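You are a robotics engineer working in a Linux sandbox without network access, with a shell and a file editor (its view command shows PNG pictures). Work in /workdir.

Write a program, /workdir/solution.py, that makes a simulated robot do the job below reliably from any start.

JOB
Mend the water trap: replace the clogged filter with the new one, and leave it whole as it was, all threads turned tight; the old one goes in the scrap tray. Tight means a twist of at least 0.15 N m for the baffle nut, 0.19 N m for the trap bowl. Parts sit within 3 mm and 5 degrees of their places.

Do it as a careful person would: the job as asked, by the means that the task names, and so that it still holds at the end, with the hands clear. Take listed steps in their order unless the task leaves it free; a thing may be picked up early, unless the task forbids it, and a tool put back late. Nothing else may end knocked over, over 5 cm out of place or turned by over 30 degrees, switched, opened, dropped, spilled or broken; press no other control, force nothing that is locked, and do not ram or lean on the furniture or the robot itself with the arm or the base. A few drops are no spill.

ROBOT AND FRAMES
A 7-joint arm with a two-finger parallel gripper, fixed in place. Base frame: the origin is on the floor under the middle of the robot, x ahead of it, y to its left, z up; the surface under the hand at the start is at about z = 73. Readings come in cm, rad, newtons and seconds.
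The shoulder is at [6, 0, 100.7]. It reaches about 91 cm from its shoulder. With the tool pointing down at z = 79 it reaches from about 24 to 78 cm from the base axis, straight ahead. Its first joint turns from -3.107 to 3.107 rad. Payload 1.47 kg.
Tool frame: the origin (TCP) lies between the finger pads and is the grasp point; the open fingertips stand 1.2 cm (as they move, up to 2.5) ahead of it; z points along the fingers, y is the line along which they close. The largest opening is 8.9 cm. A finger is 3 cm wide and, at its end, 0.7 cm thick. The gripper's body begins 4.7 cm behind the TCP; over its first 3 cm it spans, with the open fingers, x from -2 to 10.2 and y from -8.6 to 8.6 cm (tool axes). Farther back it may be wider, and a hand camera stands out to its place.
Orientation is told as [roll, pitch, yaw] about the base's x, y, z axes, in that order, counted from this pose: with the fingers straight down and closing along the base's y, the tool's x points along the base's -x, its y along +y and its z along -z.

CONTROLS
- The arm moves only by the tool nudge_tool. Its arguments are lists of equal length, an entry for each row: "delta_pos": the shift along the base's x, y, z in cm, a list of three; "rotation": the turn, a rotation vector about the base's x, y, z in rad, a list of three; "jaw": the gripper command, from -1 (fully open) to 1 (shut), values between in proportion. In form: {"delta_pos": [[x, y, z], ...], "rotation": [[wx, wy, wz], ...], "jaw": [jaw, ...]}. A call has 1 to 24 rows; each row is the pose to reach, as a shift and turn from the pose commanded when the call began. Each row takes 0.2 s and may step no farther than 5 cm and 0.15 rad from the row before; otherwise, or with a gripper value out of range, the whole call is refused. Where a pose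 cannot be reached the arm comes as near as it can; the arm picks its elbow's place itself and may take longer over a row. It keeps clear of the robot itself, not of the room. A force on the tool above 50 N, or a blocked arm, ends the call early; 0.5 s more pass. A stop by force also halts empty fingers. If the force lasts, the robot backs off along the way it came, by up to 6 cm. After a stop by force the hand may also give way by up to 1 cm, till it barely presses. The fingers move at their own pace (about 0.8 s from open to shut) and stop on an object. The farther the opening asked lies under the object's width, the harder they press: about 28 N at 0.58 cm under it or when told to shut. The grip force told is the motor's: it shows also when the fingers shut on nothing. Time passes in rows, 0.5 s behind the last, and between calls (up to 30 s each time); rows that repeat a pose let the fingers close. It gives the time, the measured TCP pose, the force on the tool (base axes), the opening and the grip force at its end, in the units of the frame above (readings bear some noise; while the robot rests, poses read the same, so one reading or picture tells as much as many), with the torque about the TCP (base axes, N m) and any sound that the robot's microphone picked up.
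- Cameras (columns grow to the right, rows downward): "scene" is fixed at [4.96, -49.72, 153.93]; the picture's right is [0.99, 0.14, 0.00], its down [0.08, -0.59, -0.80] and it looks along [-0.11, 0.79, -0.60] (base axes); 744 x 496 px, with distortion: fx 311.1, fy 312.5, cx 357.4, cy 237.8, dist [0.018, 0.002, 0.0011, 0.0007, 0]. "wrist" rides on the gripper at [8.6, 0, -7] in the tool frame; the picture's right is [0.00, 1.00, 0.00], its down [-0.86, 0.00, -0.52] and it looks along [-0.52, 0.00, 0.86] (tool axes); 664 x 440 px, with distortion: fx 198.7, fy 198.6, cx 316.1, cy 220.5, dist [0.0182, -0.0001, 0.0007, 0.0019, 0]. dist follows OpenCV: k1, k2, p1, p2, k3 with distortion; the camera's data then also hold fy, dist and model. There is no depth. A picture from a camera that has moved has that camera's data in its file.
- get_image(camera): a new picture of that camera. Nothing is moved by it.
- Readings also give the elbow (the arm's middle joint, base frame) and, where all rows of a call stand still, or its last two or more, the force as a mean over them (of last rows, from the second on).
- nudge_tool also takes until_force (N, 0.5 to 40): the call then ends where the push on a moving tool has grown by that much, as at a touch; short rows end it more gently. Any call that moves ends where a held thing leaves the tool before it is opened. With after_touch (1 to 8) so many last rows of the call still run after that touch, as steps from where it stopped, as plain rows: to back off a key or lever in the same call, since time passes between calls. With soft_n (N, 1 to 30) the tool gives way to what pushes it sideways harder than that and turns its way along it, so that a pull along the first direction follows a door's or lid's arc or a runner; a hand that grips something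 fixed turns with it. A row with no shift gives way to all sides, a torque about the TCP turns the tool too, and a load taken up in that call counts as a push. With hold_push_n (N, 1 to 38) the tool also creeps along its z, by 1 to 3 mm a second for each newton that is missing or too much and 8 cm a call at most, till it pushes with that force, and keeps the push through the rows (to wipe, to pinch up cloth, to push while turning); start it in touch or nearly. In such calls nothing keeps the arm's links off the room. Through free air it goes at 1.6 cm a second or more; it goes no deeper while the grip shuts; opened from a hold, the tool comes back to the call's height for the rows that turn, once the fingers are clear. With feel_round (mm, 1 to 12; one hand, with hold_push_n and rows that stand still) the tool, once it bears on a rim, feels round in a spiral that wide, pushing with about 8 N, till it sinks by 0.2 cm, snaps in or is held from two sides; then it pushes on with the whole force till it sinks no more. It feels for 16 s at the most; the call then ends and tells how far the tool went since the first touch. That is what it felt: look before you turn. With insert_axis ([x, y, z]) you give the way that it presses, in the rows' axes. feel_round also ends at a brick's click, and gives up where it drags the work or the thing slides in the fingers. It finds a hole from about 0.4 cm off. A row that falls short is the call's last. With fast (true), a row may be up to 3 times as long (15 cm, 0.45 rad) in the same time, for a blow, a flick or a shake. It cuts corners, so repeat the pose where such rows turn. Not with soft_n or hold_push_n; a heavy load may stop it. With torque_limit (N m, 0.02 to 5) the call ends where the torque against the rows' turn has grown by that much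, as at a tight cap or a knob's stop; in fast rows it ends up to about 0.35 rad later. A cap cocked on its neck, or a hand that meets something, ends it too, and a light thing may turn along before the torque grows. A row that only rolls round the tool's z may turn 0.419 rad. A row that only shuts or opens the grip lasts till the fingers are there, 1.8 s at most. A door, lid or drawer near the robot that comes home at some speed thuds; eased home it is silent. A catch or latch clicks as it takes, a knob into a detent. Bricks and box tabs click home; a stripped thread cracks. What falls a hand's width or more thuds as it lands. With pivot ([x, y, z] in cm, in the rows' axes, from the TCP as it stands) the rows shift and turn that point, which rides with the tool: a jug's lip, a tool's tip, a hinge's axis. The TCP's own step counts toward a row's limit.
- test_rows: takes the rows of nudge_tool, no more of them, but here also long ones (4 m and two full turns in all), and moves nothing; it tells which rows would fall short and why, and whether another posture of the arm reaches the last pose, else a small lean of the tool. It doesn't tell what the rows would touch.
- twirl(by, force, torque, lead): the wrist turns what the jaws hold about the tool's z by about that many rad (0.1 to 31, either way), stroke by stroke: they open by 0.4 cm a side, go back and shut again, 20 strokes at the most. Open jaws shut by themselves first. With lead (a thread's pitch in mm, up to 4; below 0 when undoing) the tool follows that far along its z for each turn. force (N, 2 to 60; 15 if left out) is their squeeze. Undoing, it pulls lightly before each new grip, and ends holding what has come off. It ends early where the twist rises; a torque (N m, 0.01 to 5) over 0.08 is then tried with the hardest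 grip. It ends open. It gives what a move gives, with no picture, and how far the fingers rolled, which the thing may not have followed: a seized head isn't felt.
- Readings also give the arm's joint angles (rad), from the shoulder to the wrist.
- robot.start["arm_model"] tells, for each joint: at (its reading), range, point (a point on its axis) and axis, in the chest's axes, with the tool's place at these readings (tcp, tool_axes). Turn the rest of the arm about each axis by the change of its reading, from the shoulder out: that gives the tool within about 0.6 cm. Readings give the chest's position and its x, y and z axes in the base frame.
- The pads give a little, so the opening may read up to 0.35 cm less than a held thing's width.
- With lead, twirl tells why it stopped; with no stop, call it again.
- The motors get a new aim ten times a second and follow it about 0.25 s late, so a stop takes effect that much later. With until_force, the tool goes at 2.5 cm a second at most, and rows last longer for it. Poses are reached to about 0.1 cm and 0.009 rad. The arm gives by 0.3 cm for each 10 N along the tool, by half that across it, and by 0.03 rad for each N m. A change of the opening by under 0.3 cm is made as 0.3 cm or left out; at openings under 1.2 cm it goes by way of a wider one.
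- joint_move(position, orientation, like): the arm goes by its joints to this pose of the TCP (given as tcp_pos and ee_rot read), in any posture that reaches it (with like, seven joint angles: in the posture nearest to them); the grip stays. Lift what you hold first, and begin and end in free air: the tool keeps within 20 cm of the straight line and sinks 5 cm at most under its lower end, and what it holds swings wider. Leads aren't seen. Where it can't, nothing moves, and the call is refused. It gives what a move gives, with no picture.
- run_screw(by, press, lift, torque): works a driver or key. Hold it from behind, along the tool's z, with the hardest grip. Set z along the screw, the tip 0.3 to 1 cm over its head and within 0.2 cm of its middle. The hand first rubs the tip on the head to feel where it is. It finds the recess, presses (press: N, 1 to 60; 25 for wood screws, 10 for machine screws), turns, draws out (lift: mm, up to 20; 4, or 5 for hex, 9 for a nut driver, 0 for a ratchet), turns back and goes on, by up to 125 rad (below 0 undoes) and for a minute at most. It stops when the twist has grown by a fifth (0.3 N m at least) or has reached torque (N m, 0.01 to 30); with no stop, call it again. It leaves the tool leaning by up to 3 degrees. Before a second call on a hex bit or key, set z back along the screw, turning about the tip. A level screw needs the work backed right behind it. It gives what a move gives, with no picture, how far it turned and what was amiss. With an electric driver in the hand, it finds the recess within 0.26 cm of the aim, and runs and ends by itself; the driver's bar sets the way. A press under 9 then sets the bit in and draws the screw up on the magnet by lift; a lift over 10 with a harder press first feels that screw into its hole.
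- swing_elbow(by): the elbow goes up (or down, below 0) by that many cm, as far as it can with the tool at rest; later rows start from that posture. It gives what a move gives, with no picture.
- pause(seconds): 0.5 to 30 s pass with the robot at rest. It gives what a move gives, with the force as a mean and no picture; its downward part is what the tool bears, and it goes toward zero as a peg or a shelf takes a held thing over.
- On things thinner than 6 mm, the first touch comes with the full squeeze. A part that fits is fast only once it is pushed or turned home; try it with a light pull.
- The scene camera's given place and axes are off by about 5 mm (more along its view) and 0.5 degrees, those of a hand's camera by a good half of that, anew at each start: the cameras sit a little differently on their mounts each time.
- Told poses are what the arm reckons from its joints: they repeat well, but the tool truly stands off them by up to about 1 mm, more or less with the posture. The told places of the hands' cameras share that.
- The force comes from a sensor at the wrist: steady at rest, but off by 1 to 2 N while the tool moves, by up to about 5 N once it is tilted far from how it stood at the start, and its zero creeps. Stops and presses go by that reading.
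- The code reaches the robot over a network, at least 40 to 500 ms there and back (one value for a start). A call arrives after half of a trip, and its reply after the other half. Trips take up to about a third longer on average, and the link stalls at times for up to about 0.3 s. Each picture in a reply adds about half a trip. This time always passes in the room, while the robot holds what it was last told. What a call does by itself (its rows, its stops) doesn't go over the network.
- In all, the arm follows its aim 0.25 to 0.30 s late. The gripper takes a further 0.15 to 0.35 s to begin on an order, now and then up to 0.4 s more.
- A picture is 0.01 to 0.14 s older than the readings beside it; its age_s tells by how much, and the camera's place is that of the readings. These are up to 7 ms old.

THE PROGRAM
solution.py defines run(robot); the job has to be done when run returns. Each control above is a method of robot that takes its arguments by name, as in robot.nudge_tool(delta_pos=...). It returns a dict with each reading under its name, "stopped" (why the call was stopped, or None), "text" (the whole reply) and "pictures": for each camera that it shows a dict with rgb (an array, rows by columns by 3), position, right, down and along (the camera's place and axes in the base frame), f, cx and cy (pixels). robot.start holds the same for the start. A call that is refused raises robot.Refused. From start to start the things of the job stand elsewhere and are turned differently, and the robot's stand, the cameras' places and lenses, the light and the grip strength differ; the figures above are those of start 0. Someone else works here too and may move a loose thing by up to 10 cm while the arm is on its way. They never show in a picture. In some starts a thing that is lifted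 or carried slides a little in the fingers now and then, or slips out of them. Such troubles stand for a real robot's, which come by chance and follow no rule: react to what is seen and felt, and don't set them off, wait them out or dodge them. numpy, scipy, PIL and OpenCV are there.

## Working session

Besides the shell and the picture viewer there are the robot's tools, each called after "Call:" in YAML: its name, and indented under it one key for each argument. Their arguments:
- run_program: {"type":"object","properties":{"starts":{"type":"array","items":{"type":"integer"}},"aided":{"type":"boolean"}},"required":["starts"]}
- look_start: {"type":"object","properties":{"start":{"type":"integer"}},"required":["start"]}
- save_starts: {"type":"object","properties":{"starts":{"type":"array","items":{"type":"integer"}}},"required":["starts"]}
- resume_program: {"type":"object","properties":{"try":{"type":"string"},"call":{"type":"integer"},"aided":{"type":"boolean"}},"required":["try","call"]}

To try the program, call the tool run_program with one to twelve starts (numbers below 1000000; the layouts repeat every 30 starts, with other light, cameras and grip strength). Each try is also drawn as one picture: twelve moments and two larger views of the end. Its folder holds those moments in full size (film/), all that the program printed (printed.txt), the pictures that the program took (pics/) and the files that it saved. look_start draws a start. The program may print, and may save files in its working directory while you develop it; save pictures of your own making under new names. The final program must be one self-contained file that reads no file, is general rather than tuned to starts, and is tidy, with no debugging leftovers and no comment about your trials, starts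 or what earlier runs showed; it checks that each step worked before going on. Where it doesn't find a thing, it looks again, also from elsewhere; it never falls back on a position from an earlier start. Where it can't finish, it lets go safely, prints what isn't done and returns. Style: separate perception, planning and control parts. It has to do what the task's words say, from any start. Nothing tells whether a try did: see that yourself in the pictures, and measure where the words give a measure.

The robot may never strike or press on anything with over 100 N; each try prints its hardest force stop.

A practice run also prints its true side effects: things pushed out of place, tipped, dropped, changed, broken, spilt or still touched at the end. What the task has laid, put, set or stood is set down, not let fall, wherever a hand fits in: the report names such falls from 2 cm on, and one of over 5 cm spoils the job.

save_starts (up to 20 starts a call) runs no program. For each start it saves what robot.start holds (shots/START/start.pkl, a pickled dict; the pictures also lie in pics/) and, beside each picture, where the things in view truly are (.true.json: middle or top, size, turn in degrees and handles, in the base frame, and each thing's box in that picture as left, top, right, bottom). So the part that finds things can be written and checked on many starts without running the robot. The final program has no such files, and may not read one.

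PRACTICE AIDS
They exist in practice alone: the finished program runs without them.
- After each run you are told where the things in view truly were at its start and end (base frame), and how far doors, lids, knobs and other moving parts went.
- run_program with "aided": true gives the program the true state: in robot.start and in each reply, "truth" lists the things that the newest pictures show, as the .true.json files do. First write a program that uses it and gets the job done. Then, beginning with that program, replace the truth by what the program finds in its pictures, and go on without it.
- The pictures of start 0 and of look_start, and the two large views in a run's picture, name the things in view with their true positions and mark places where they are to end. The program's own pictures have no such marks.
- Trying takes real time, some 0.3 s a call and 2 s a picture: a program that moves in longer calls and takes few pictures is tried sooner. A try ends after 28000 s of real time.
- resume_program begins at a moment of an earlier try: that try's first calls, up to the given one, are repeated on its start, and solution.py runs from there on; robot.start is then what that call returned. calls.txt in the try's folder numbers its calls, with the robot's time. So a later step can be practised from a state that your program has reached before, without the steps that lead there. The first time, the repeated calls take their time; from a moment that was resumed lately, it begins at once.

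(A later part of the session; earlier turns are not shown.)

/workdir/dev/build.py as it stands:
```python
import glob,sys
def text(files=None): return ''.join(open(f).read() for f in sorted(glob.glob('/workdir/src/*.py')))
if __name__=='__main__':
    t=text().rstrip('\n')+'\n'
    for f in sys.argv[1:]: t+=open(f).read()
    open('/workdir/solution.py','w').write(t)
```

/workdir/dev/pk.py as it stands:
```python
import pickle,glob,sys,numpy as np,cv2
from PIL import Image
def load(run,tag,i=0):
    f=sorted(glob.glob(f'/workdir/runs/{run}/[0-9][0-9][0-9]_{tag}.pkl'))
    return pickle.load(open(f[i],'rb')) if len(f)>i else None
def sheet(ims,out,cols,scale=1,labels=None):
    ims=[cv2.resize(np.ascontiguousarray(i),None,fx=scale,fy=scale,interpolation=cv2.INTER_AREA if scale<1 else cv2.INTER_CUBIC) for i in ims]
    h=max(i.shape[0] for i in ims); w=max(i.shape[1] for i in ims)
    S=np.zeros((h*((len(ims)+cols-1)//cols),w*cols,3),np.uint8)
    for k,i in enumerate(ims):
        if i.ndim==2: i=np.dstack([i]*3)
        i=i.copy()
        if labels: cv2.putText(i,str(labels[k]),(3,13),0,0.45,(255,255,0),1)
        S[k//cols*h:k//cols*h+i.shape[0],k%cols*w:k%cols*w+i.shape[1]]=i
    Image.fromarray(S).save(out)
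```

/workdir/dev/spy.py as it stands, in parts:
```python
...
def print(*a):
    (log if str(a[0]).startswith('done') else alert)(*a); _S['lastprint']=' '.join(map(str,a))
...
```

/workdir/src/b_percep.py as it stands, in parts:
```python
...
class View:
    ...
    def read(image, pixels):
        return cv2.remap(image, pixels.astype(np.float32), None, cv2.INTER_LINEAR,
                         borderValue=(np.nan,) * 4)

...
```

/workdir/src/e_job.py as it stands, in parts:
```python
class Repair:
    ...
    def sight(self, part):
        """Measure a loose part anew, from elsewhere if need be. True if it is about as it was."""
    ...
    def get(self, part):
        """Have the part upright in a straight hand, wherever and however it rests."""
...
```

```bash
cd /workdir; awk '$1>372 && $1<440' runs/026_start71/log.txt | cut -c1-250
```

```text
 373.7      207 nudge 12  [50.47, 20.21, 88.01] [-0.005, 0.058] F [-0.7, 0.5, -0.4] M 0.0 o 3.76 q7 -2.669  
 373.7 ## slide clogged filter [  1.22  -4.26 -11.5 ] tilt 90 tcp [50.47, 20.21, 88.01]
 373.7 ## DROP clogged filter at [50.47, 20.21, 88.01] None
 375.3      208 nudge 2  [50.49, 20.21, 88.02] [-0.003, 0.056] F [-0.61, 0.75, -0.48] M 0.0 o 0.0 q7 -2.667  
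 376.1      209 nudge 1  [50.49, 20.21, 88.02] [-0.003, 0.056] F [-0.6, 0.75, -0.52] M 0.0 o 0.0 q7 -2.667  
 376.1 ## trouble: the clogged filter slipped out of the fingers
 376.1 > recover.cloggedfilter call 209
 377.9      210 nudge 2  [50.49, 20.21, 88.02] [-0.003, 0.056] F [-0.64, 0.71, -0.52] M 0.0 o 4.22 q7 -2.667  
 380.5      211 pause 0 {'seconds': 2.0} [50.49, 20.21, 88.02] [-0.003, 0.058] F [-0.67, 0.71, -0.53] M 0.0 o 4.22 q7 -2.667  
 381.8      212 nudge 3  [50.55, 20.28, 91.46] [-0.002, 0.057] F [-0.8, 0.9, -0.4] M 0.0 o 4.22 q7 -2.693  
 381.8 >> sight_on_trap.cloggedfilter call 212
 384.8      213 nudge 12  [63.99, 19.99, 91.33] [0.005, -1.234] F [-0.7, 0.7, -0.1] M 0.0 o 4.22 q7 -1.461  
 384.8    = sight_on_trap Pose(centre=array([64.08, 20.06, 80.38]), axis=array([0., 0., 1.]), score=0.05256453161400984, spin=0.0)
 388.1      215 nudge 12  [50.5, 20.18, 94.99] [-0.005, 0.026] F [-0.8, 0.6, -0.5] M -0.01 o 4.22 q7 -2.695  
 388.1 >> find.cloggedfilter call 216
 391.5      217 nudge 6  [52.14, 16.26, 91.44] [-0.002, -0.56] F [-1.0, 0.5, -0.6] M 0.0 o 4.22 q7 -2.178  
 395.2      219 nudge 14  [52.2, 16.16, 91.37] [0.005, -2.065] F [-0.6, 0.9, -0.4] M 0.0 o 4.22 q7 -0.7  
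 395.2    = find None [52.17 16.17 74.3 ] [-0.57  0.82  0.  ] 0.77 err [0.07 0.07 0.  ]
 395.2 > scrap.cloggedfilter call 220
 395.2 >> scrapped.cloggedfilter call 220
 400.2      221 nudge 18  [52.16, 16.14, 90.05] [0.002, -0.066] F [-0.5, 0.9, -0.8] M 0.0 o 4.22 q7 -2.667  
 400.2 >>> find_tray call 222
 400.2    = Board(xy=array([46., 20.]), yaw=np.float64(1.6), score=np.float64(0.8232690353597863)) {'name': 'scrap tray', 'centre': [46.1, 20.0, 74.1], 'size': [10.0, 8.0, 2.2], 'yaw': -91.0, 'tilt': 0, 'foot_top_z': [73.0, 75.2]}
 400.2 >>> sight.cloggedfilter call 222
 400.2    = sight True [52.1  16.16 74.3 ] [-0.59  0.81  0.  ] 0.74 err [-0.    0.06  0.  ]
 400.2    = scrapped False
 400.2 >> get.cloggedfilter call 223
 400.2 >>> make_room.cloggedfilter call 223
 400.2 >>> pick_up.cloggedfilter call 225
 402.7      226 nudge 2  [52.16, 16.14, 90.05] [0.002, -0.068] F [-0.58, 0.89, -0.55] M 0.0 o 4.22 q7 -2.667  
 402.7 >>>> approach call 227
 408.7      228 nudge 24  [51.05, 17.69, 84.91] [0.651, -2.822] F [-0.4, 0.0, -0.1] M -0.04 o 4.22 q7 -2.445  
 411.7      229 nudge 12  [50.35, 18.54, 82.49] [0.949, 2.199] F [-0.4, -0.3, -0.4] M 0.06 o 4.22 q7 -1.196  
 411.7 >>>>> sight.cloggedfilter call 229
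 411.7    = sight True [52.16 16.15 74.3 ] [-0.57  0.82  0.  ] 0.74 err [0.06 0.05 0.  ]
 413.4      231 nudge 2  [50.49, 18.53, 79.61] [0.95, 2.18] F [0.1, 0.4, -0.8] M -0.03 o 4.22 q7 -1.11  
 413.4 >>>>> sight.cloggedfilter call 231
 413.4    = sight True [52.1  16.25 74.3 ] [-0.57  0.82  0.  ] 0.72 err [0.   0.15 0.  ]
 413.4    = approach Hand(xyz=array([50.48, 18.6 , 75.91]), yaw=np.float64(-4.1087902047863905), tilt=-0.9507963267948966)
 416.5      233 nudge 8 {'until_force': 6} [50.45, 18.55, 76.35] [0.946, 2.173] F [-0.4, 0.2, -1.0] M 0.03 o 4.22 q7 -0.948 in row 8: the force on the tool changed by as much a 
 416.5 ## trouble: the fingers met something on the way down
 416.5 > recover.cloggedfilter call 233
 417.5      234 nudge 2  [50.45, 18.57, 76.39] [0.946, 2.171] F [-0.34, 0.15, -0.87] M 0.02 o 4.22 q7 -0.948  
 420.2      235 pause 0 {'seconds': 2.0} [50.45, 18.57, 76.38] [0.946, 2.171] F [-0.32, 0.15, -0.82] M 0.03 o 4.22 q7 -0.948  
 422.2      236 nudge 7  [50.48, 18.54, 91.46] [0.951, 2.166] F [-0.3, 0.4, -0.8] M 0.0 o 4.22 q7 -1.11  
 422.2 >> sight_on_trap.cloggedfilter call 236
 426.4      237 nudge 24  [59.5, 19.51, 91.4] [0.327, -2.213] F [-0.8, 0.6, -0.4] M -0.06 o 4.22 q7 -3.06  ['out of reach, approached as far as the arm can: row 18 (row 18: joint 7 at its end (1 is at the shoulder); short by 0.4 cm and 0.087 rad)']
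 426.4 ## ['sight_on_trap.cloggedfilter'] None ['out of reach, approached as far as the arm can: row 18 (row 18: joint 7 at its end (1 is at the shoulder); short by 0.4 cm and 0.087 rad)']
 427.2      238 nudge 10  [59.37, 19.55, 91.32] [0.327, -2.213] F [-0.8, 0.5, -0.2] M -0.05 o 4.22 q7 -3.053  ['out of reach, approached as far as the arm can: row 1 (row 1: joint 6, 7 at its end (1 is at the shoulder); short by 0.6 cm and 0.105 rad)
 427.2 ## ['sight_on_trap.cloggedfilter'] None ['out of reach, approached as far as the arm can: row 1 (row 1: joint 6, 7 at its end (1 is at the shoulder); short by 0.6 cm and 0.105 rad)']
 428.1      239 nudge 10  [59.27, 19.58, 91.34] [0.318, -2.203] F [-0.9, 0.1, -0.6] M -0.04 o 4.22 q7 -3.065  ['out of reach, approached as far as the arm can: row 1 (row 1: joint 6, 7 at its end (1 is at the shoulder); short by 0.6 cm and 0.105 rad)
 428.1 ## ['sight_on_trap.cloggedfilter'] None ['out of reach, approached as far as the arm can: row 1 (row 1: joint 6, 7 at its end (1 is at the shoulder); short by 0.6 cm and 0.105 rad)']
 428.1    = sight_on_trap Pose(centre=array([64.08, 20.06, 81.25]), axis=array([0., 0., 1.]), score=0.14287042877494155, spin=0.0)
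 429.2      241 nudge 20  [59.19, 19.63, 91.3] [0.318, -2.203] F [-0.5, 0.5, -0.5] M -0.03 o 4.22 q7 -3.06  ['out of reach, approached as far as the arm can: row 1 (row 1: joint 6, 7 at its end (1 is at the shoulder); short by 0.4 cm and 0.105 rad)']
 429.2 ## ['recover.cloggedfilter'] None ['out of reach, approached as far as the arm can: row 1 (row 1: joint 6, 7 at its end (1 is at the shoulder); short by 0.4 cm and 0.105 rad)']
 430.1      242 nudge 20  [59.07, 19.6, 91.31] [0.318, -2.196] F [-0.5, 0.7, -0.3] M -0.04 o 4.22 q7 -3.065  ['out of reach, approached as far as the arm can: row 1 (row 1: joint 6, 7 at its end (1 is at the shoulder); short by 0.4 cm and 0.105 rad)'
 430.1 ## ['recover.cloggedfilter'] None ['out of reach, approached as far as the arm can: row 1 (row 1: joint 6, 7 at its end (1 is at the shoulder); short by 0.4 cm and 0.105 rad)']
 430.1 >> find.cloggedfilter call 243
 431.9      244 nudge 15  [58.95, 19.64, 91.3] [0.318, -2.196] F [-0.3, 0.9, -0.3] M -0.03 o 4.22 q7 -3.06  ['out of reach, approached as far as the arm can: row 1 (row 1: joint 6, 7 at its end (1 is at the shoulder); short by 0.5 cm and 0.122 rad)']
 431.9 ## ['find.cloggedfilter'] None ['out of reach, approached as far as the arm can: row 1 (row 1: joint 6, 7 at its end (1 is at the shoulder); short by 0.5 cm and 0.122 rad)']
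 432.8      245 nudge 15  [58.81, 19.64, 91.29] [0.317, -2.184] F [-0.2, 0.7, -0.4] M -0.03 o 4.22 q7 -3.06  ['out of reach, approached as far as the arm can: row 1 (row 1: joint 6, 7 at its end (1 is at the shoulder); short by 0.4 cm and 0.122 rad)'
 432.8 ## ['find.cloggedfilter'] None ['out of reach, approached as far as the arm can: row 1 (row 1: joint 6, 7 at its end (1 is at the shoulder); short by 0.4 cm and 0.122 rad)']
 434.1      247 nudge 4  [54.89, 17.67, 91.36] [0.15, -2.12] F [-0.5, 0.3, -0.6] M -0.01 o 4.22 q7 -3.058  ['out of reach, approached as far as the arm can: row 2 (row 2: joint 6, 7 at its end (1 is at the shoulder); short by 0.7 cm and 0.052 rad)']
 434.1 ## ['find.cloggedfilter'] None ['out of reach, approached as far as the arm can: row 2 (row 2: joint 6, 7 at its end (1 is at the shoulder); short by 0.7 cm and 0.052 rad)']
 434.9      248 nudge 3  [53.87, 17.26, 91.31] [0.108, -2.113] F [-0.6, 0.5, -0.3] M -0.01 o 4.22 q7 -3.053  ['out of reach, approached as far as the arm can: row 1 (row 1: joint 6, 7 at its end (1 is at the shoulder); short by 0.6 cm and 0.035 rad)'
 434.9 ## ['find.cloggedfilter'] None ['out of reach, approached as far as the arm can: row 1 (row 1: joint 6, 7 at its end (1 is at the shoulder); short by 0.6 cm and 0.035 rad)']
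 434.9    = find None [52.19 16.05 74.3 ] [-0.59  0.81  0.  ] 0.66 err [-0.01 -0.05  0.  ]
 434.9 > scrap.cloggedfilter call 249
 434.9 >> scrapped.cloggedfilter call 249
 436.4      250 nudge 19  [53.88, 17.29, 91.25] [0.108, -2.105] F [-0.5, 0.3, -0.3] M -0.01 o 4.22 q7 -3.063  ['out of reach, approached as far as the arm can: row 1 (row 1: joint 6, 7 at its end (1 is at the shoulder); short by 0.1 cm and 0.105 rad)
 436.4 ## ['scrapped.cloggedfilter'] None ['out of reach, approached as far as the arm can: row 1 (row 1: joint 6, 7 at its end (1 is at the shoulder); short by 0.1 cm and 0.105 rad)']
 437.3      251 nudge 19  [53.74, 17.25, 91.23] [0.108, -2.105] F [-0.7, 0.5, -0.1] M -0.01 o 4.22 q7 -3.056  ['out of reach, approached as far as the arm can: row 1 (row 1: joint 6, 7 at its end (1 is at the shoulder); short by 0.1 cm and 0.105 rad)
 437.3 ## ['scrapped.cloggedfilter'] None ['out of reach, approached as far as the arm can: row 1 (row 1: joint 6, 7 at its end (1 is at the shoulder); short by 0.1 cm and 0.105 rad)']
 437.3 >>> find_tray call 252
 437.3    = Board(xy=array([46.5, 20. ]), yaw=np.float64(1.44), score=np.float64(0.786848187887956)) {'name': 'scrap tray', 'centre': [46.2, 19.9, 74.1], 'size': [10.0, 8.0, 2.2], 'yaw': -90.0, 'tilt': 0, 'foot_top_z': [73.0, 75.2]}
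 437.3 >>> sight.cloggedfilter call 252
 437.3    = sight True [52.23 16.1  74.3 ] [-0.55  0.83  0.  ] 0.67 err [ 0.03 -0.    0.  ]
 437.3    = scrapped False
 437.3 >> get.cloggedfilter call 253
 437.3 >>> make_room.cloggedfilter call 253
 437.3      254 would fall short: row 2, 3, 4, 5 (row 2: joint 6, 7 at its end (1 is at the shoulder); short by 3.9 cm and 0.559 rad; another posture of the arm reaches the last pose)
 437.3      255 would fall short: row 2, 3, 4, 5 (row 2: joint 6, 7 at its end (1 is at the shoulder); short by 3.9 cm and 0.559 rad; another posture of the arm reaches the last pose)
 437.3      256 would fall short: row 2, 3, 4, 5 (row 2: joint 6, 7 at its end (1 is at the shoulder); short by 3.8 cm and 0.559 rad; another posture of the arm reaches the last pose)
 437.3      257 would fall short: row 2, 3, 4, 5 (row 2: joint 6, 7 at its end (1 is at the shoulder); short by 3.8 cm and 0.559 rad; another posture of the arm reaches the last pose)
 437.3      258 would fall short: row 2, 3, 4, 5 (row 2: joint 6, 7 at its end (1 is at the shoulder); short by 3.8 cm and 0.559 rad; another posture of the arm reaches the last pose)
 437.3      260 would fall short: row 2, 3, 4, 5 (row 2: joint 6, 7 at its end (1 is at the shoulder); short by 3.9 cm and 0.559 rad; another posture of the arm reaches the last pose)
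 437.3      261 would fall short: row 2, 3, 4, 5 (row 2: joint 6, 7 at its end (1 is at the shoulder); short by 3.9 cm and 0.559 rad; another posture of the arm reaches the last pose)
 437.3      262 would fall short: row 2, 3, 4, 5 (row 2: joint 6, 7 at its end (1 is at the shoulder); short by 3.8 cm and 0.559 rad; another posture of the arm reaches the last pose)
 437.3      263 would fall short: row 2, 3, 4, 5 (row 2: joint 6, 7 at its end (1 is at the shoulder); short by 3.8 cm and 0.559 rad; another posture of the arm reaches the last pose)
 437.3      264 would fall short: row 2, 3, 4, 5 (row 2: joint 6, 7 at its end (1 is at the shoulder); short by 3.8 cm and 0.559 rad; another posture of the arm reaches the last pose)
 437.3 >>> pick_up.cloggedfilter call 265
```

```bash
cd /workdir; awk '$1>526 && $1<575' runs/026_start97/log.txt | cut -c1-250; echo; awk '$1>495 && $1<570' runs/026_start48/log.txt | cut -c1-250
```

```text
 528.1      278 nudge 9  [69.02, 20.07, 87.9] [-0.002, -0.297] F [-1.1, 0.5, 0.4] M -0.02 o 3.64 q7 -2.639  ['heard: thud']
 528.1 ## slide baffle nut [-12.02   3.55 -11.4 ] tilt 103 tcp [69.02, 20.07, 87.9]
 528.1 ## DROP baffle nut at [69.02, 20.07, 87.9] None
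 529.9      279 nudge 2  [69.0, 20.07, 87.88] [-0.004, -0.293] F [-0.94, 0.61, 0.35] M -0.02 o 0.0 q7 -2.642  
 531.0      280 nudge 1  [69.0, 20.07, 87.88] [-0.004, -0.293] F [-0.91, 0.58, 0.31] M -0.03 o 0.0 q7 -2.642  
 531.0 ## trouble: the baffle nut slipped out of the fingers
 531.0 > recover.bafflenut call 280
 532.8      281 nudge 2  [69.0, 20.07, 87.88] [-0.004, -0.293] F [-0.94, 0.57, 0.31] M -0.02 o 4.0 q7 -2.642  
 535.6      282 pause 0 {'seconds': 2.0} [69.0, 20.07, 87.88] [-0.004, -0.293] F [-0.93, 0.6, 0.33] M -0.03 o 4.0 q7 -2.642  
 537.0      283 nudge 3  [68.95, 20.1, 91.42] [-0.007, -0.291] F [-0.7, 0.7, 0.2] M -0.02 o 4.0 q7 -2.627  
 537.0 >> sight_on_trap.bafflenut call 283
 539.8      284 nudge 10  [68.95, 19.94, 91.44] [0.003, -1.264] F [-0.3, 0.8, 0.5] M -0.03 o 4.0 q7 -1.724  
 539.8    = sight_on_trap Pose(centre=array([68.94, 20.  , 83.51]), axis=array([0., 0., 1.]), score=0.014413241221259263, spin=0.0)
 543.3      286 nudge 11  [68.97, 20.05, 94.96] [-0.002, -0.091] F [-0.7, 0.7, 0.7] M -0.02 o 4.0 q7 -2.808  
 543.3 >> find.bafflenut call 287
 546.7      288 nudge 7  [70.37, 8.09, 91.38] [0.0, -0.78] F [-0.7, 0.6, 0.7] M -0.02 o 4.0 q7 -2.365  
 550.8      290 nudge 14  [70.35, 8.17, 91.35] [0.001, -2.274] F [-0.9, 0.8, 0.5] M -0.03 o 4.0 q7 -0.955  
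 555.8      292 nudge 17  [58.56, 26.88, 91.5] [0.0, -0.424] F [-0.7, 0.6, 0.9] M -0.02 o 4.0 q7 -2.334  
 559.9      294 nudge 14  [58.65, 26.96, 91.38] [0.002, -1.93] F [-0.7, 0.3, 0.6] M -0.02 o 4.0 q7 -0.922  
 559.9    = find None [58.53 26.86 74.41] [-0.45 -0.85 -0.27] 0.6 err [-0.07 -0.14  0.11]
 559.9 > refit.bafflenut call 295
 559.9 >> get.bafflenut call 295
 559.9 >>> make_room.bafflenut call 295
 559.9 >>> pick_up.bafflenut call 296
 562.3      297 nudge 2  [58.66, 26.97, 91.4] [0.002, -1.93] F [-0.86, 0.47, 0.78] M -0.02 o 4.0 q7 -0.923  
 562.3 >>>> approach call 298
 564.4      299 nudge 5  [58.35, 26.46, 83.19] [-0.401, -2.052] F [-0.6, 0.8, 0.9] M 0.02 o 4.0 q7 -0.693  
 564.4 >>>>> sight.bafflenut call 299
 564.4    = sight True [58.6  27.   74.41] [-0.41 -0.87 -0.27] 1.18 err [0.   0.   0.11]
 566.4      301 nudge 2  [58.41, 26.55, 80.28] [-0.399, -2.016] F [-0.2, 0.5, 0.5] M 0.0 o 4.0 q7 -0.712  
 566.4 >>>>> sight.bafflenut call 301
 566.4    = sight True [58.59 27.03 74.41] [-0.38 -0.89 -0.27] 1.21 err [-0.01  0.03  0.11]
 566.4    = approach Hand(xyz=array([58.44, 26.67, 76.1 ]), yaw=np.float64(-1.974395102393196), tilt=np.float64(0.3999999999999999))
 570.0      303 nudge 9 {'until_force': 6} [58.52, 26.79, 76.88] [-0.403, -1.977] F [-1.4, 0.6, 1.8] M 0.03 o 4.0 q7 -0.742 in row 9: the force on the tool changed by as much a 
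 570.0 ## trouble: the fingers met something on the way down
 570.0 > recover.bafflenut call 303
 571.3      304 nudge 2  [58.53, 26.8, 76.89] [-0.403, -1.977] F [-1.31, 0.78, 1.37] M 0.02 o 4.0 q7 -0.742  
 574.0      305 pause 0 {'seconds': 2.0} [58.53, 26.8, 76.89] [-0.403, -1.977] F [-1.31, 0.83, 1.24] M 0.04 o 4.0 q7 -0.742  

 498.0      264 nudge 22 {'until_force': 4} [69.04, 29.96, 83.16] [0.001, -1.126] F [-0.7, 0.2, 0.5] M 0.01 o 2.48 q7 -1.51 in row 22: the force on the tool changed by as much  
 499.6      265 nudge 2  [69.0, 29.88, 83.16] [0.001, -1.126] F [0.04, 0.08, -0.01] M 0.0 o 4.25 q7 -1.51  
 501.3      266 nudge 4  [69.05, 29.9, 91.41] [0.001, -1.127] F [-0.5, 0.0, -0.2] M 0.0 o 4.25 q7 -1.524  
 501.3 >> sight_on_trap.newfilter call 266
 501.3    = sight_on_trap Pose(centre=array([69.02, 29.95, 81.14]), axis=array([0., 0., 1.]), score=0.7888989755043007, spin=0.0)
 501.3 done: fit the new filter
 501.3 > refit.bafflenut call 267
 501.3 >> get.bafflenut call 267
 501.3 >>> make_room.bafflenut call 267
 501.3 >>> pick_up.bafflenut call 268
 503.4      269 nudge 2  [69.03, 29.94, 91.39] [0.001, -1.126] F [-0.19, 0.05, -0.17] M 0.0 o 3.92 q7 -1.524  
 503.4 >>>> approach call 270
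 506.5      271 nudge 10  [53.07, 40.28, 83.13] [0.95, -1.489] F [-0.7, 0.0, 0.2] M -0.09 o 3.92 q7 -2.037  
 506.5 >>>>> sight.bafflenut call 271
 506.5 ## MOVED new filter [59.3, 30.6, 74.7] -> [69.0, 29.9, 80.9] tilt 0 tcp [53.07, 40.28, 83.13] ['sight.bafflenut']
 506.5    = sight True [52.94 42.07 74.41] [ 0.06 -0.96 -0.27] 0.77 err [-0.06 -0.33  0.11]
 508.5      273 nudge 2  [53.03, 40.11, 80.16] [0.955, -1.508] F [-0.8, -0.2, 0.0] M -0.11 o 3.92 q7 -2.094  
 508.5 >>>>> sight.bafflenut call 273
 508.5    = sight True [52.99 42.11 74.41] [ 0.08 -0.96 -0.27] 0.78 err [-0.01 -0.29  0.11]
 508.5    = approach Hand(xyz=array([53.15, 40.15, 75.9 ]), yaw=np.float64(-1.4907963267948967), tilt=-0.9507963267948966)
 512.2      275 nudge 9 {'until_force': 6} [53.21, 40.09, 76.35] [0.946, -1.49] F [-0.1, 0.0, -0.1] M -0.02 o 3.92 q7 -2.161 in row 9: the force on the tool changed by as much a 
 512.2 ## trouble: the fingers met something on the way down
 512.2 > recover.bafflenut call 275
 513.4      276 nudge 2  [53.21, 40.14, 76.39] [0.95, -1.489] F [-0.59, -0.03, -0.08] M -0.06 o 3.92 q7 -2.164  
 516.1      277 pause 0 {'seconds': 2.0} [53.21, 40.14, 76.4] [0.95, -1.489] F [-0.56, -0.03, -0.09] M -0.07 o 3.92 q7 -2.164  
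 518.4      278 nudge 7  [53.16, 40.1, 91.45] [0.953, -1.497] F [-0.7, -0.2, 0.0] M -0.08 o 3.92 q7 -1.885  
 518.4 >> sight_on_trap.bafflenut call 278
 521.2      279 nudge 10  [68.98, 30.02, 91.37] [0.002, -1.129] F [-0.1, 0.2, -0.1] M 0.0 o 3.92 q7 -1.494  
 521.2    = sight_on_trap Pose(centre=array([69.02, 29.95, 82.83]), axis=array([0., 0., 1.]), score=0.018230795942735734, spin=0.0)
 525.1      281 nudge 13  [53.22, 40.06, 95.01] [-0.007, 0.308] F [0.1, -0.1, -0.1] M 0.0 o 3.92 q7 -2.55  
 525.1 >> find.bafflenut call 282
 528.0      283 nudge 5  [53.05, 42.17, 91.31] [0.003, -0.166] F [-0.2, 0.3, 0.5] M 0.01 o 3.92 q7 -2.07  
 532.3      285 nudge 14  [52.9, 42.24, 91.45] [0.002, -1.672] F [0.1, 0.1, -0.1] M 0.0 o 3.92 q7 -0.653  
 532.3    = find None [52.96 42.26 74.41] [ 0.06 -0.96 -0.27] 0.65 err [-0.04 -0.14  0.11]
 532.3 > refit.bafflenut call 286
 532.3 >> get.bafflenut call 286
 532.3 >>> make_room.bafflenut call 286
 532.3 >>> pick_up.bafflenut call 287
 534.7      288 nudge 2  [52.9, 42.24, 91.44] [0.002, -1.67] F [0.1, 0.02, -0.03] M 0.0 o 3.92 q7 -0.654  
 534.7 >>>> approach call 289
 537.9      290 nudge 10  [53.06, 40.36, 83.21] [0.951, -1.506] F [-0.6, -0.1, 0.6] M -0.08 o 3.92 q7 -1.934  
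 537.9 >>>>> sight.bafflenut call 290
 537.9    = sight True [52.96 42.07 74.41] [ 0.06 -0.96 -0.27] 0.77 err [-0.04 -0.33  0.11]
 540.1      292 nudge 3  [53.06, 40.06, 80.1] [0.949, -1.508] F [-0.3, 0.0, 0.3] M -0.04 o 3.92 q7 -1.984  
 540.1 >>>>> sight.bafflenut call 292
 540.1    = sight True [52.99 42.11 74.41] [ 0.08 -0.96 -0.27] 0.82 err [-0.01 -0.29  0.11]
 540.1    = approach Hand(xyz=array([53.15, 40.16, 75.9 ]), yaw=np.float64(-1.4907963267948967), tilt=-0.9507963267948966)
 543.7      294 nudge 9 {'until_force': 6} [53.19, 40.13, 76.48] [0.948, -1.494] F [0.2, -0.4, -0.1] M 0.01 o 3.92 q7 -2.018 in row 9: the force on the tool changed by as much a 
 543.7 ## trouble: the fingers met something on the way down
 543.7 > recover.bafflenut call 294
 544.9      295 nudge 2  [53.19, 40.17, 76.52] [0.948, -1.494] F [-0.33, -0.26, 0.07] M -0.06 o 3.92 q7 -2.018  
 547.7      296 pause 0 {'seconds': 2.0} [53.19, 40.17, 76.52] [0.948, -1.494] F [-0.34, -0.22, 0.09] M -0.06 o 3.92 q7 -2.018  
 549.7      297 nudge 6  [53.16, 40.14, 91.36] [0.948, -1.494] F [-0.5, -0.2, 0.0] M -0.07 o 3.92 q7 -1.775  
 549.7 >> sight_on_trap.bafflenut call 297
 552.5      298 nudge 10  [68.99, 29.91, 91.44] [0.003, -1.133] F [-0.1, 0.2, 0.3] M 0.0 o 3.92 q7 -1.466  
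 552.5    = sight_on_trap Pose(centre=array([69.02, 29.95, 82.83]), axis=array([0., 0., 1.]), score=0.016765050813674947, spin=0.0)
 556.4      300 nudge 13  [53.21, 40.18, 94.98] [-0.002, 0.307] F [0.2, 0.2, 0.2] M -0.01 o 3.92 q7 -2.515  
 556.4 >> find.bafflenut call 301
 559.1      302 nudge 5  [52.9, 42.23, 91.37] [0.005, -0.169] F [-0.4, -0.3, 0.1] M 0.0 o 3.92 q7 -2.032  
 563.3      304 nudge 14  [52.95, 42.11, 91.41] [0.002, -1.667] F [0.0, 0.2, -0.1] M 0.0 o 3.92 q7 -0.625  
 563.3    = find None [52.94 42.23 74.41] [ 0.1  -0.96 -0.27] 0.64 err [-0.06 -0.17  0.11]
 563.3 > refit.bafflenut call 305
 563.3 >> get.bafflenut call 305
 563.3 >>> make_room.bafflenut call 305
 563.3 >>> pick_up.bafflenut call 306
 565.7      307 nudge 2  [52.95, 42.12, 91.41] [0.0, -1.665] F [-0.03, 0.05, -0.01] M 0.0 o 3.92 q7 -0.627  
 565.7 >>>> approach call 308
 569.0      309 nudge 10  [53.19, 40.27, 83.2] [0.953, -1.466] F [-0.7, 0.0, 0.1] M -0.09 o 3.92 q7 -1.787  
 569.0 >>>>> sight.bafflenut call 309
 569.0    = sight True [52.98 42.07 74.41] [ 0.08 -0.96 -0.27] 0.78 err [-0.02 -0.33  0.11]
```

```bash
cd /workdir; awk '$1>569 && $1<610' runs/026_start48/log.txt | cut -c1-220 | head -20; ls runs/026_start48 | head -80 | tr '\n' ' '; python3 - <<'E'
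exec(open('/workdir/dev/off.py').read())
from PIL import Image
fs=sorted(glob.glob('runs/026_start48/*sight.bafflenut.pkl')); print(fs)
ims=[]
for f in fs[:2]:
    d=pickle.load(open(f,'rb')); print([(t['name'],t.get('centre'),t.get('yaw')) for t in d['truth']]); ims.append(d['pic']['rgb'])
Image.fromarray(np.hstack(ims)).save('dev/v.png')
E
```

```text
 571.2      311 nudge 3  [53.12, 40.14, 80.05] [0.944, -1.499] F [-0.9, -0.2, 0.3] M -0.11 o 3.92 q7 -1.815  
 571.2 >>>>> sight.bafflenut call 311
 571.2    = sight True [52.97 42.11 74.41] [ 0.08 -0.96 -0.27] 0.84 err [-0.03 -0.29  0.11]
 571.2    = approach Hand(xyz=array([53.13, 40.16, 75.9 ]), yaw=np.float64(-1.4907963267948967), tilt=-0.9507963267948966)
 574.5      313 nudge 9 {'until_force': 6} [53.11, 40.17, 75.88] [0.953, -1.49] F [-0.6, -0.4, 0.2] M -0.08 o 3.92 q7 -1.878  
 576.4      314 nudge 2  [53.1, 40.17, 75.92] [0.953, -1.49] F [-0.68, -0.2, 0.54] M -0.07 o 2.41 q7 -1.878  
 576.4 >>> put_aside call 314
 576.4   in hand baffle nut [-0.12 -0.02 -2.79] 99
 578.0      316 nudge 2  [53.09, 40.14, 77.95] [0.951, -1.483] F [-0.6, 0.0, -0.1] M -0.08 o 2.41 q7 -1.848  
 582.0      317 nudge 16  [35.48, 30.61, 86.12] [-0.62, -0.801] F [-0.2, 0.3, -0.5] M 0.0 o 2.41 q7 -0.782  
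 582.0 >>>> put_down call 318
 584.0      319 nudge 3  [35.41, 30.59, 80.11] [-0.618, -0.804] F [0.3, 0.6, 0.0] M -0.06 o 2.41 q7 -0.639  
 587.9      320 nudge 18 {'until_force': 3} [35.48, 30.58, 76.21] [-0.618, -0.808] F [-0.1, 0.5, -0.2] M -0.03 o 2.41 q7 -0.55 in row 16: the force on the tool changed by as much  
 589.7      321 nudge 2  [35.48, 30.58, 76.22] [-0.62, -0.808] F [-0.25, 0.36, -0.12] M 0.0 o 4.0 q7 -0.55  
 589.7 ## MOVED baffle nut [36.5, 29.5, 74.0] -> [36.4, 29.6, 73.7] tilt 0 tcp [35.48, 30.58, 76.22] ['put_down']
 591.1      322 nudge 3  [35.38, 30.56, 81.27] [-0.618, -0.797] F [0.0, 0.6, -0.2] M -0.04 o 4.0 q7 -0.668  
 591.1 >>>>> sight.bafflenut call 322
 591.1    = sight True [36.37 29.57 73.75] [0. 0. 1.] 1.27 err [-0.03 -0.03  0.05]
 591.1 >>> make_room.bafflenut call 323
 591.1 >>> pick_up.bafflenut call 323
001_survey.pkl 002_survey.pkl 003_survey-measure_trap.pkl 004_survey-measure_trap.pkl 005_survey-measure_trap.pkl 006_survey-find.newfilter.pkl 007_survey-find.newfilter.pkl 008_take_off.bowlguard-sight_on_trap.bowlguard.pkl 009_take_off.bowlguard-lift_off.pkl 010_park.bowlguard-put_aside.pkl 011_put_down-sight.bowlguard.pkl 012_take_off.trapbowl-sight_on_trap.trapbowl.pkl 013_take_off.trapbowl-lift_off.pkl 014_park.trapbowl-put_aside.pkl 015_put_down-sight.trapbowl.pkl 016_take_off.bafflenut-sight_on_trap.bafflenut.pkl 017_recover.bafflenut-sight_on_trap.bafflenut.pkl 018_recover.bafflenut.pkl 019_recover.bafflenut-find.bafflenut.pkl 020_recover.bafflenut-find.bafflenut.pkl 021_take_off.cloggedfilter-sight_on_trap.cloggedfilter.pkl 022_recover.cloggedfilter-sight_on_trap.cloggedfilter.pkl 023_recover.cloggedfilter.pkl 024_recover.cloggedfilter-find.cloggedfilter.pkl 025_recover.cloggedfilter-find.cloggedfilter.pkl 026_scrap.cloggedfilter-scrapped.cloggedfilter.pkl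 027_scrapped.cloggedfilter-sight.cloggedfilter.pkl 028_approach-sight.cloggedfilter.pkl 029_approach-sight.cloggedfilter.pkl 030_scrap.cloggedfilter.pkl 031_put_down-sight.cloggedfilter.pkl 032_scrap.cloggedfilter-scrapped.cloggedfilter.pkl 033_scrapped.cloggedfilter-sight.cloggedfilter.pkl 034_approach-sight.newfilter.pkl 035_approach-sight.newfilter.pkl 036_refit.newfilter-sight_on_trap.newfilter.pkl 037_approach-sight.bafflenut.pkl 038_approach-sight.bafflenut.pkl 039_recover.bafflenut-sight_on_trap.bafflenut.pkl 040_recover.bafflenut.pkl 041_recover.bafflenut-find.bafflenut.pkl 042_recover.bafflenut-find.bafflenut.pkl 043_approach-sight.bafflenut.pkl 044_approach-sight.bafflenut.pkl 045_recover.bafflenut-sight_on_trap.bafflenut.pkl 046_recover.bafflenut.pkl 047_recover.bafflenut-find.bafflenut.pkl 048_recover.bafflenut-find.bafflenut.pkl 049_approach-sight.bafflenut.pkl 050_approach-sight.bafflenut.pkl 051_get.bafflenut-put_aside.pkl 052_put_down-sight.bafflenut.pkl 053_approach-sight.bafflenut.pkl 054_approach-sight.bafflenut.pkl 055_refit.bafflenut-sight_on_trap.bafflenut.pkl 056_approach-sight.trapbowl.pkl 057_approach-sight.trapbowl.pkl 058_refit.trapbowl-lower_onto_trap.trapbowl.pkl 059_refit.trapbowl-sight_on_trap.trapbowl.pkl 060_approach-sight.bowlguard.pkl 061_approach-sight.bowlguard.pkl 062_refit.bowlguard-lower_onto_trap.bowlguard.pkl 063_recover.bowlguard-sight_on_trap.bowlguard.pkl 064_take_off.bowlguard-sight_on_trap.bowlguard.pkl 065_take_off.bowlguard-lift_off.pkl 066_refit.bowlguard-lower_onto_trap.bowlguard.pkl 067_refit.bowlguard-sight_on_trap.bowlguard.pkl 068_scrap.cloggedfilter-scrapped.cloggedfilter.pkl 069_scrapped.cloggedfilter-sight.cloggedfilter.pkl calls.txt film film.png log.txt pics printed.txt solution.py ['runs/026_start48/037_approach-sight.bafflenut.pkl',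 'runs/026_start48/038_approach-sight.bafflenut.pkl', 'runs/026_start48/043_approach-sight.bafflenut.pkl', 'runs/026_start48/044_approach-sight.bafflenut.pkl', 'runs/026_start48/049_approach-sight.bafflenut.pkl', 'runs/026_start48/050_approach-sight.bafflenut.pkl', 'runs/026_start48/052_put_down-sight.bafflenut.pkl', 'runs/026_start48/053_approach-sight.bafflenut.pkl', 'runs/026_start48/054_approach-sight.bafflenut.pkl']
[('new filter', [69.0, 29.9, 80.9], -36.0), ('baffle nut', [53.0, 42.4, 74.3], -2.0), ('trap bowl', [43.4, 16.6, 77.8], -143.0), ('bowl guard', [58.0, 16.1, 76.6], -97.0), ('scrap tray', None, -90.0), ('scrap tray', [51.0, 30.0, 74.1], -90.0)]
[('new filter', [69.0, 29.9, 80.9], -36.0), ('baffle nut', [53.0, 42.4, 74.3], -2.0), ('trap bowl', [43.4, 16.6, 77.8], -143.0), ('bowl guard', [58.0, 16.1, 76.6], -97.0), ('scrap tray', None, -90.0), ('scrap tray', [51.0, 30.0, 74.1], -90.0)]
```

View /workdir/dev/v.png

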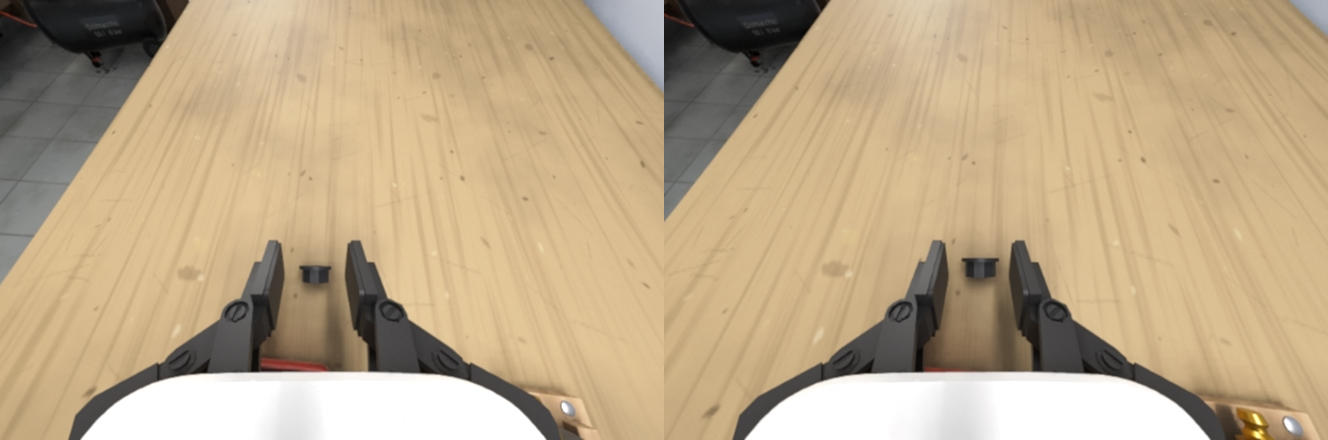

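```bash
cd /workdir; python3 - <<'E'
import pickle,glob,numpy as np
np.set_printoptions(precision=2,suppress=True,linewidth=200)
for d in sorted(glob.glob('runs/026_*'))+sorted(glob.glob('runs/022_*'))[:4]:
    Q=[];N=[]
    for f in sorted(glob.glob(d+'/*.pkl')):
        l=pickle.load(open(f,'rb'))['last']; Q.append(l['joint angles']); N.append((f.split('/')[-1][:30],l['tcp_pos'],l['ee_rot']))
    Q=np.array(Q); print(d,Q.min(0),Q.max(0),Q[-1])
    if d.endswith('71'):
        for q,n in list(zip(Q,N))[22:40]: print('   ',q,n)
l=pickle.load(open('shots/0/start.pkl','rb')); print(l['arm_model']['range'])
E
grep -h -B1 "fingers met" runs/02[0-6]*/log.txt | grep nudge | cut -c1-150
```

```text
runs/026_start48 [-0.37 -0.1  -0.45  0.65 -0.85  0.31 -2.93] [ 0.78  1.02  1.03  2.42  0.89  1.5  -0.33] [ 0.03  0.36  0.63  1.85 -0.26  1.   -2.57]
runs/026_start61 [-0.13 -0.18 -0.48  0.85 -0.91  0.54 -2.92] [ 0.86  0.92  0.65  2.61  0.68  1.48 -0.35] [-0.1   0.27  0.65  1.96 -0.19  0.97 -2.6 ]
runs/026_start62 [-0.54 -1.04 -1.92  0.71 -1.05  0.07 -2.92] [2.87 1.39 1.15 2.8  1.61 1.65 1.22] [ 2.39 -1.03 -1.47  2.04 -1.05  1.42 -2.02]
runs/026_start64 [-2.66 -0.57 -0.43  1.24 -0.79  0.46 -2.92] [ 0.75  0.83  2.3   2.59  1.14  1.57 -0.32] [-0.96  0.22  1.51  2.22 -0.28  0.93 -2.54]
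runs/026_start65 [-0.29 -0.35 -0.49  0.8  -0.86  0.55 -2.91] [ 0.72  0.92  0.86  2.82  1.5   1.5  -0.36] [-0.21  0.33  0.78  1.93 -0.27  0.99 -2.56]
runs/026_start68 [ 0.04 -0.53 -1.    0.69 -0.33  0.58 -2.95] [ 1.24  0.84  0.25  2.53  0.53  1.66 -0.31] [ 1.24 -0.48 -0.36  2.32 -0.17  1.29 -2.59]
runs/026_start70 [-0.48 -0.13 -0.48  1.09 -1.07  0.52 -2.92] [ 0.83  0.77  0.78  2.51  0.77  1.38 -0.36] [-0.12  0.18  0.78  2.08 -0.16  0.94 -2.62]
runs/026_start71 [-0.81 -0.15 -0.82  0.66 -0.39 -1.66 -3.08] [1.37 1.52 1.97 2.58 2.88 1.32 3.04] [ 0.25  0.64  0.06  1.6  -0.08  1.2   3.04]
    [-0.06  0.13  0.41  2.06 -0.06  0.96 -0.7 ] ('023_recover.cloggedfilter-find', [52.2, 16.16, 91.37], [-0.002, 0.005, -2.065])
    [-0.18  0.16  0.53  2.07 -0.1   0.93 -2.67] ('024_scrap.cloggedfilter-scrapp', [52.16, 16.14, 90.05], [0.002, 0.002, -0.066])
    [-0.18  0.16  0.53  2.07 -0.1   0.93 -2.67] ('025_scrapped.cloggedfilter-sig', [52.16, 16.14, 90.05], [0.002, 0.002, -0.066])
    [ 1.37  1.11 -0.82  1.51  2.88 -0.96 -1.2 ] ('026_approach-sight.cloggedfilt', [50.35, 18.54, 82.49], [0.0, 0.949, 2.199])
    [ 1.3   1.15 -0.73  1.45  2.83 -0.97 -1.11] ('027_approach-sight.cloggedfilt', [50.49, 18.53, 79.61], [0.007, 0.95, 2.18])
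    [-0.28  1.51  1.96  1.31  1.5  -1.65 -3.06] ('028_recover.cloggedfilter-sigh', [59.27, 19.58, 91.34], [0.0, 0.318, -2.203])
    [-0.29  1.52  1.97  1.32  1.5  -1.65 -3.06] ('029_recover.cloggedfilter.pkl', [59.07, 19.6, 91.31], [0.0, 0.318, -2.196])
    [-0.3   1.52  1.96  1.35  1.5  -1.65 -3.06] ('030_recover.cloggedfilter-find', [58.81, 19.64, 91.29], [0.009, 0.317, -2.184])
    [-0.35  1.33  1.73  1.43  1.77 -1.65 -3.05] ('031_recover.cloggedfilter-find', [53.87, 17.26, 91.31], [0.007, 0.108, -2.113])
    [-0.35  1.33  1.73  1.44  1.78 -1.65 -3.06] ('032_scrap.cloggedfilter-scrapp', [53.74, 17.25, 91.23], [0.007, 0.108, -2.105])
    [-0.35  1.33  1.73  1.44  1.78 -1.65 -3.06] ('033_scrapped.cloggedfilter-sig', [53.74, 17.25, 91.23], [0.007, 0.108, -2.105])
    [-0.29  1.04  1.12  1.46  2.19 -1.25 -1.22] ('034_approach-sight.cloggedfilt', [53.22, 14.65, 82.34], [0.0, -0.002, 2.159])
    [-0.28  1.07  1.09  1.48  2.15 -1.2  -1.2 ] ('035_approach-sight.cloggedfilt', [53.2, 14.64, 79.34], [0.002, -0.002, 2.159])
    [ 0.07  1.19  1.17  0.66  2.1  -1.63 -3.08] ('036_recover.cloggedfilter-sigh', [58.81, 17.51, 91.24], [0.009, 0.012, -2.545])
    [-0.05  1.23  1.41  0.84  1.93 -1.66 -3.07] ('037_recover.cloggedfilter.pkl', [58.2, 17.29, 91.32], [0.005, 0.019, -2.429])
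    [-0.1   1.24  1.47  0.94  1.89 -1.66 -3.07] ('038_recover.cloggedfilter-find', [57.77, 17.22, 91.23], [0.012, 0.026, -2.374])
    [-0.33  1.23  1.6   1.39  1.89 -1.64 -3.06] ('039_recover.cloggedfilter-find', [53.21, 15.91, 91.23], [0.011, 0.018, -2.152])
    [-0.34  1.25  1.62  1.4   1.87 -1.65 -3.06] ('040_scrap.cloggedfilter-scrapp', [52.99, 15.96, 91.1], [0.011, 0.017, -2.129])
runs/026_start74 [-0.24 -0.26 -0.55  0.68 -0.41  0.65 -2.82] [ 0.59  1.06  0.36  2.32  0.31  1.47 -0.38] [ 0.02  0.36  0.08  1.73 -0.03  1.05 -0.72]
runs/026_start84 [-0.25 -1.29 -1.87  0.66 -0.94  0.13 -2.95] [2.23 1.02 0.58 2.7  2.33 1.51 1.8 ] [ 0.1   0.28  0.53  1.93 -0.16  0.98 -2.62]
runs/026_start90 [-0.66 -0.04 -0.46  0.86 -1.23  0.3  -2.92] [ 0.77  0.86  0.72  2.57  1.23  1.45 -0.35] [-0.14  0.34  0.59  1.87 -0.23  1.   -2.58]
runs/026_start97 [ 0.05 -0.11 -0.67  0.84 -0.2   0.64 -2.89] [0.92 1.16 0.44 2.41 0.94 1.48 0.94] [ 0.75  0.9  -0.32  1.2   0.03  1.4  -0.61]
runs/022_start103 [-0.13 -0.26 -0.52  0.79 -0.44  0.54 -2.82] [ 0.52  1.06  0.21  2.42  0.3   1.43 -0.36] [-0.07  0.03  0.18  2.21 -0.01  0.9  -2.74]
runs/022_start106 [-0.04 -0.12 -0.47  1.13 -0.24  0.75 -2.91] [ 0.74  0.74  0.47  2.44  0.3   1.33 -0.35] [-0.04  0.17  0.47  2.06 -0.09  0.94 -2.67]
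runs/022_start107 [-0.11 -0.05 -0.45  1.19 -0.32  0.57 -2.92] [ 0.84  0.73  0.76  2.35  0.28  1.35 -0.34] [-0.    0.29  0.76  1.97 -0.25  0.97 -2.57]
runs/022_start112 [-0.24 -0.18 -0.45  1.54 -0.23  0.53 -2.88] [ 0.63  0.5   0.48  2.45  0.21  1.33 -0.32] [-0.13 -0.07  0.48  2.32  0.04  0.88 -2.77]
[[-3.05433, 3.05433], [-2.02458, 2.05949], [-3.05433, 3.05433], [-0.05236, 3.15905], [-3.05433, 3.05433], [-1.65806, 3.10669], [-3.05433, 3.05433]]
 469.6      278 nudge 8 {'until_force': 6} [83.97, 2.61, 76.58] [0.95, -1.995] F [0.6, -0.3, 0.7] M 0.03 o 4.16 q7 -1.651 in row 8: the force on the t
 512.2      275 nudge 9 {'until_force': 6} [53.21, 40.09, 76.35] [0.946, -1.49] F [-0.1, 0.0, -0.1] M -0.02 o 3.92 q7 -2.161 in row 9: the force on th
 543.7      294 nudge 9 {'until_force': 6} [53.19, 40.13, 76.48] [0.948, -1.494] F [0.2, -0.4, -0.1] M 0.01 o 3.92 q7 -2.018 in row 9: the force on th
 416.5      233 nudge 8 {'until_force': 6} [50.45, 18.55, 76.35] [0.946, 2.173] F [-0.4, 0.2, -1.0] M 0.03 o 4.22 q7 -0.948 in row 8: the force on the
 653.0      451 nudge 9 {'until_force': 6} [57.32, 14.74, 76.39] [0.294, 0.499] F [0.1, 0.7, 0.4] M 0.01 o 3.99 q7 2.908 in row 9: the force on the to
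 692.2      473 nudge 9 {'until_force': 6} [57.32, 14.8, 76.39] [0.295, 0.506] F [-0.5, 0.7, 1.3] M 0.04 o 3.99 q7 2.937 in row 9: the force on the to
 731.3      495 nudge 9 {'until_force': 6} [57.39, 14.87, 76.42] [0.3, 0.504] F [-0.2, 1.0, -0.4] M 0.04 o 3.99 q7 2.972 in row 9: the force on the to
 770.5      517 nudge 9 {'until_force': 6} [57.47, 14.86, 76.37] [0.295, 0.485] F [0.0, 0.6, 1.1] M 0.01 o 3.99 q7 3.016 in row 9: the force on the to
 523.8      297 nudge 8 {'until_force': 6} [51.16, 3.9, 77.56] [0.1, -0.302] F [-0.4, -0.5, 1.2] M 0.0 o 4.16 q7 -2.796 in row 8: the force on the too
 570.0      303 nudge 9 {'until_force': 6} [58.52, 26.79, 76.88] [-0.403, -1.977] F [-1.4, 0.6, 1.8] M 0.03 o 4.0 q7 -0.742 in row 9: the force on the
 601.1      323 nudge 9 {'until_force': 6} [58.56, 26.74, 76.89] [-0.403, -1.936] F [-0.6, 1.0, 0.6] M 0.0 o 4.0 q7 -0.738 in row 9: the force on the 
 631.0      342 nudge 9 {'until_force': 6} [58.51, 26.65, 76.89] [-0.398, -1.953] F [-0.8, 0.8, 1.6] M 0.0 o 4.0 q7 -0.695 in row 9: the force on the 
 662.2      362 nudge 9 {'until_force': 6} [58.57, 26.67, 76.85] [-0.401, -1.934] F [-0.6, 0.5, 0.7] M 0.01 o 4.0 q7 -0.67 in row 9: the force on the 
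```

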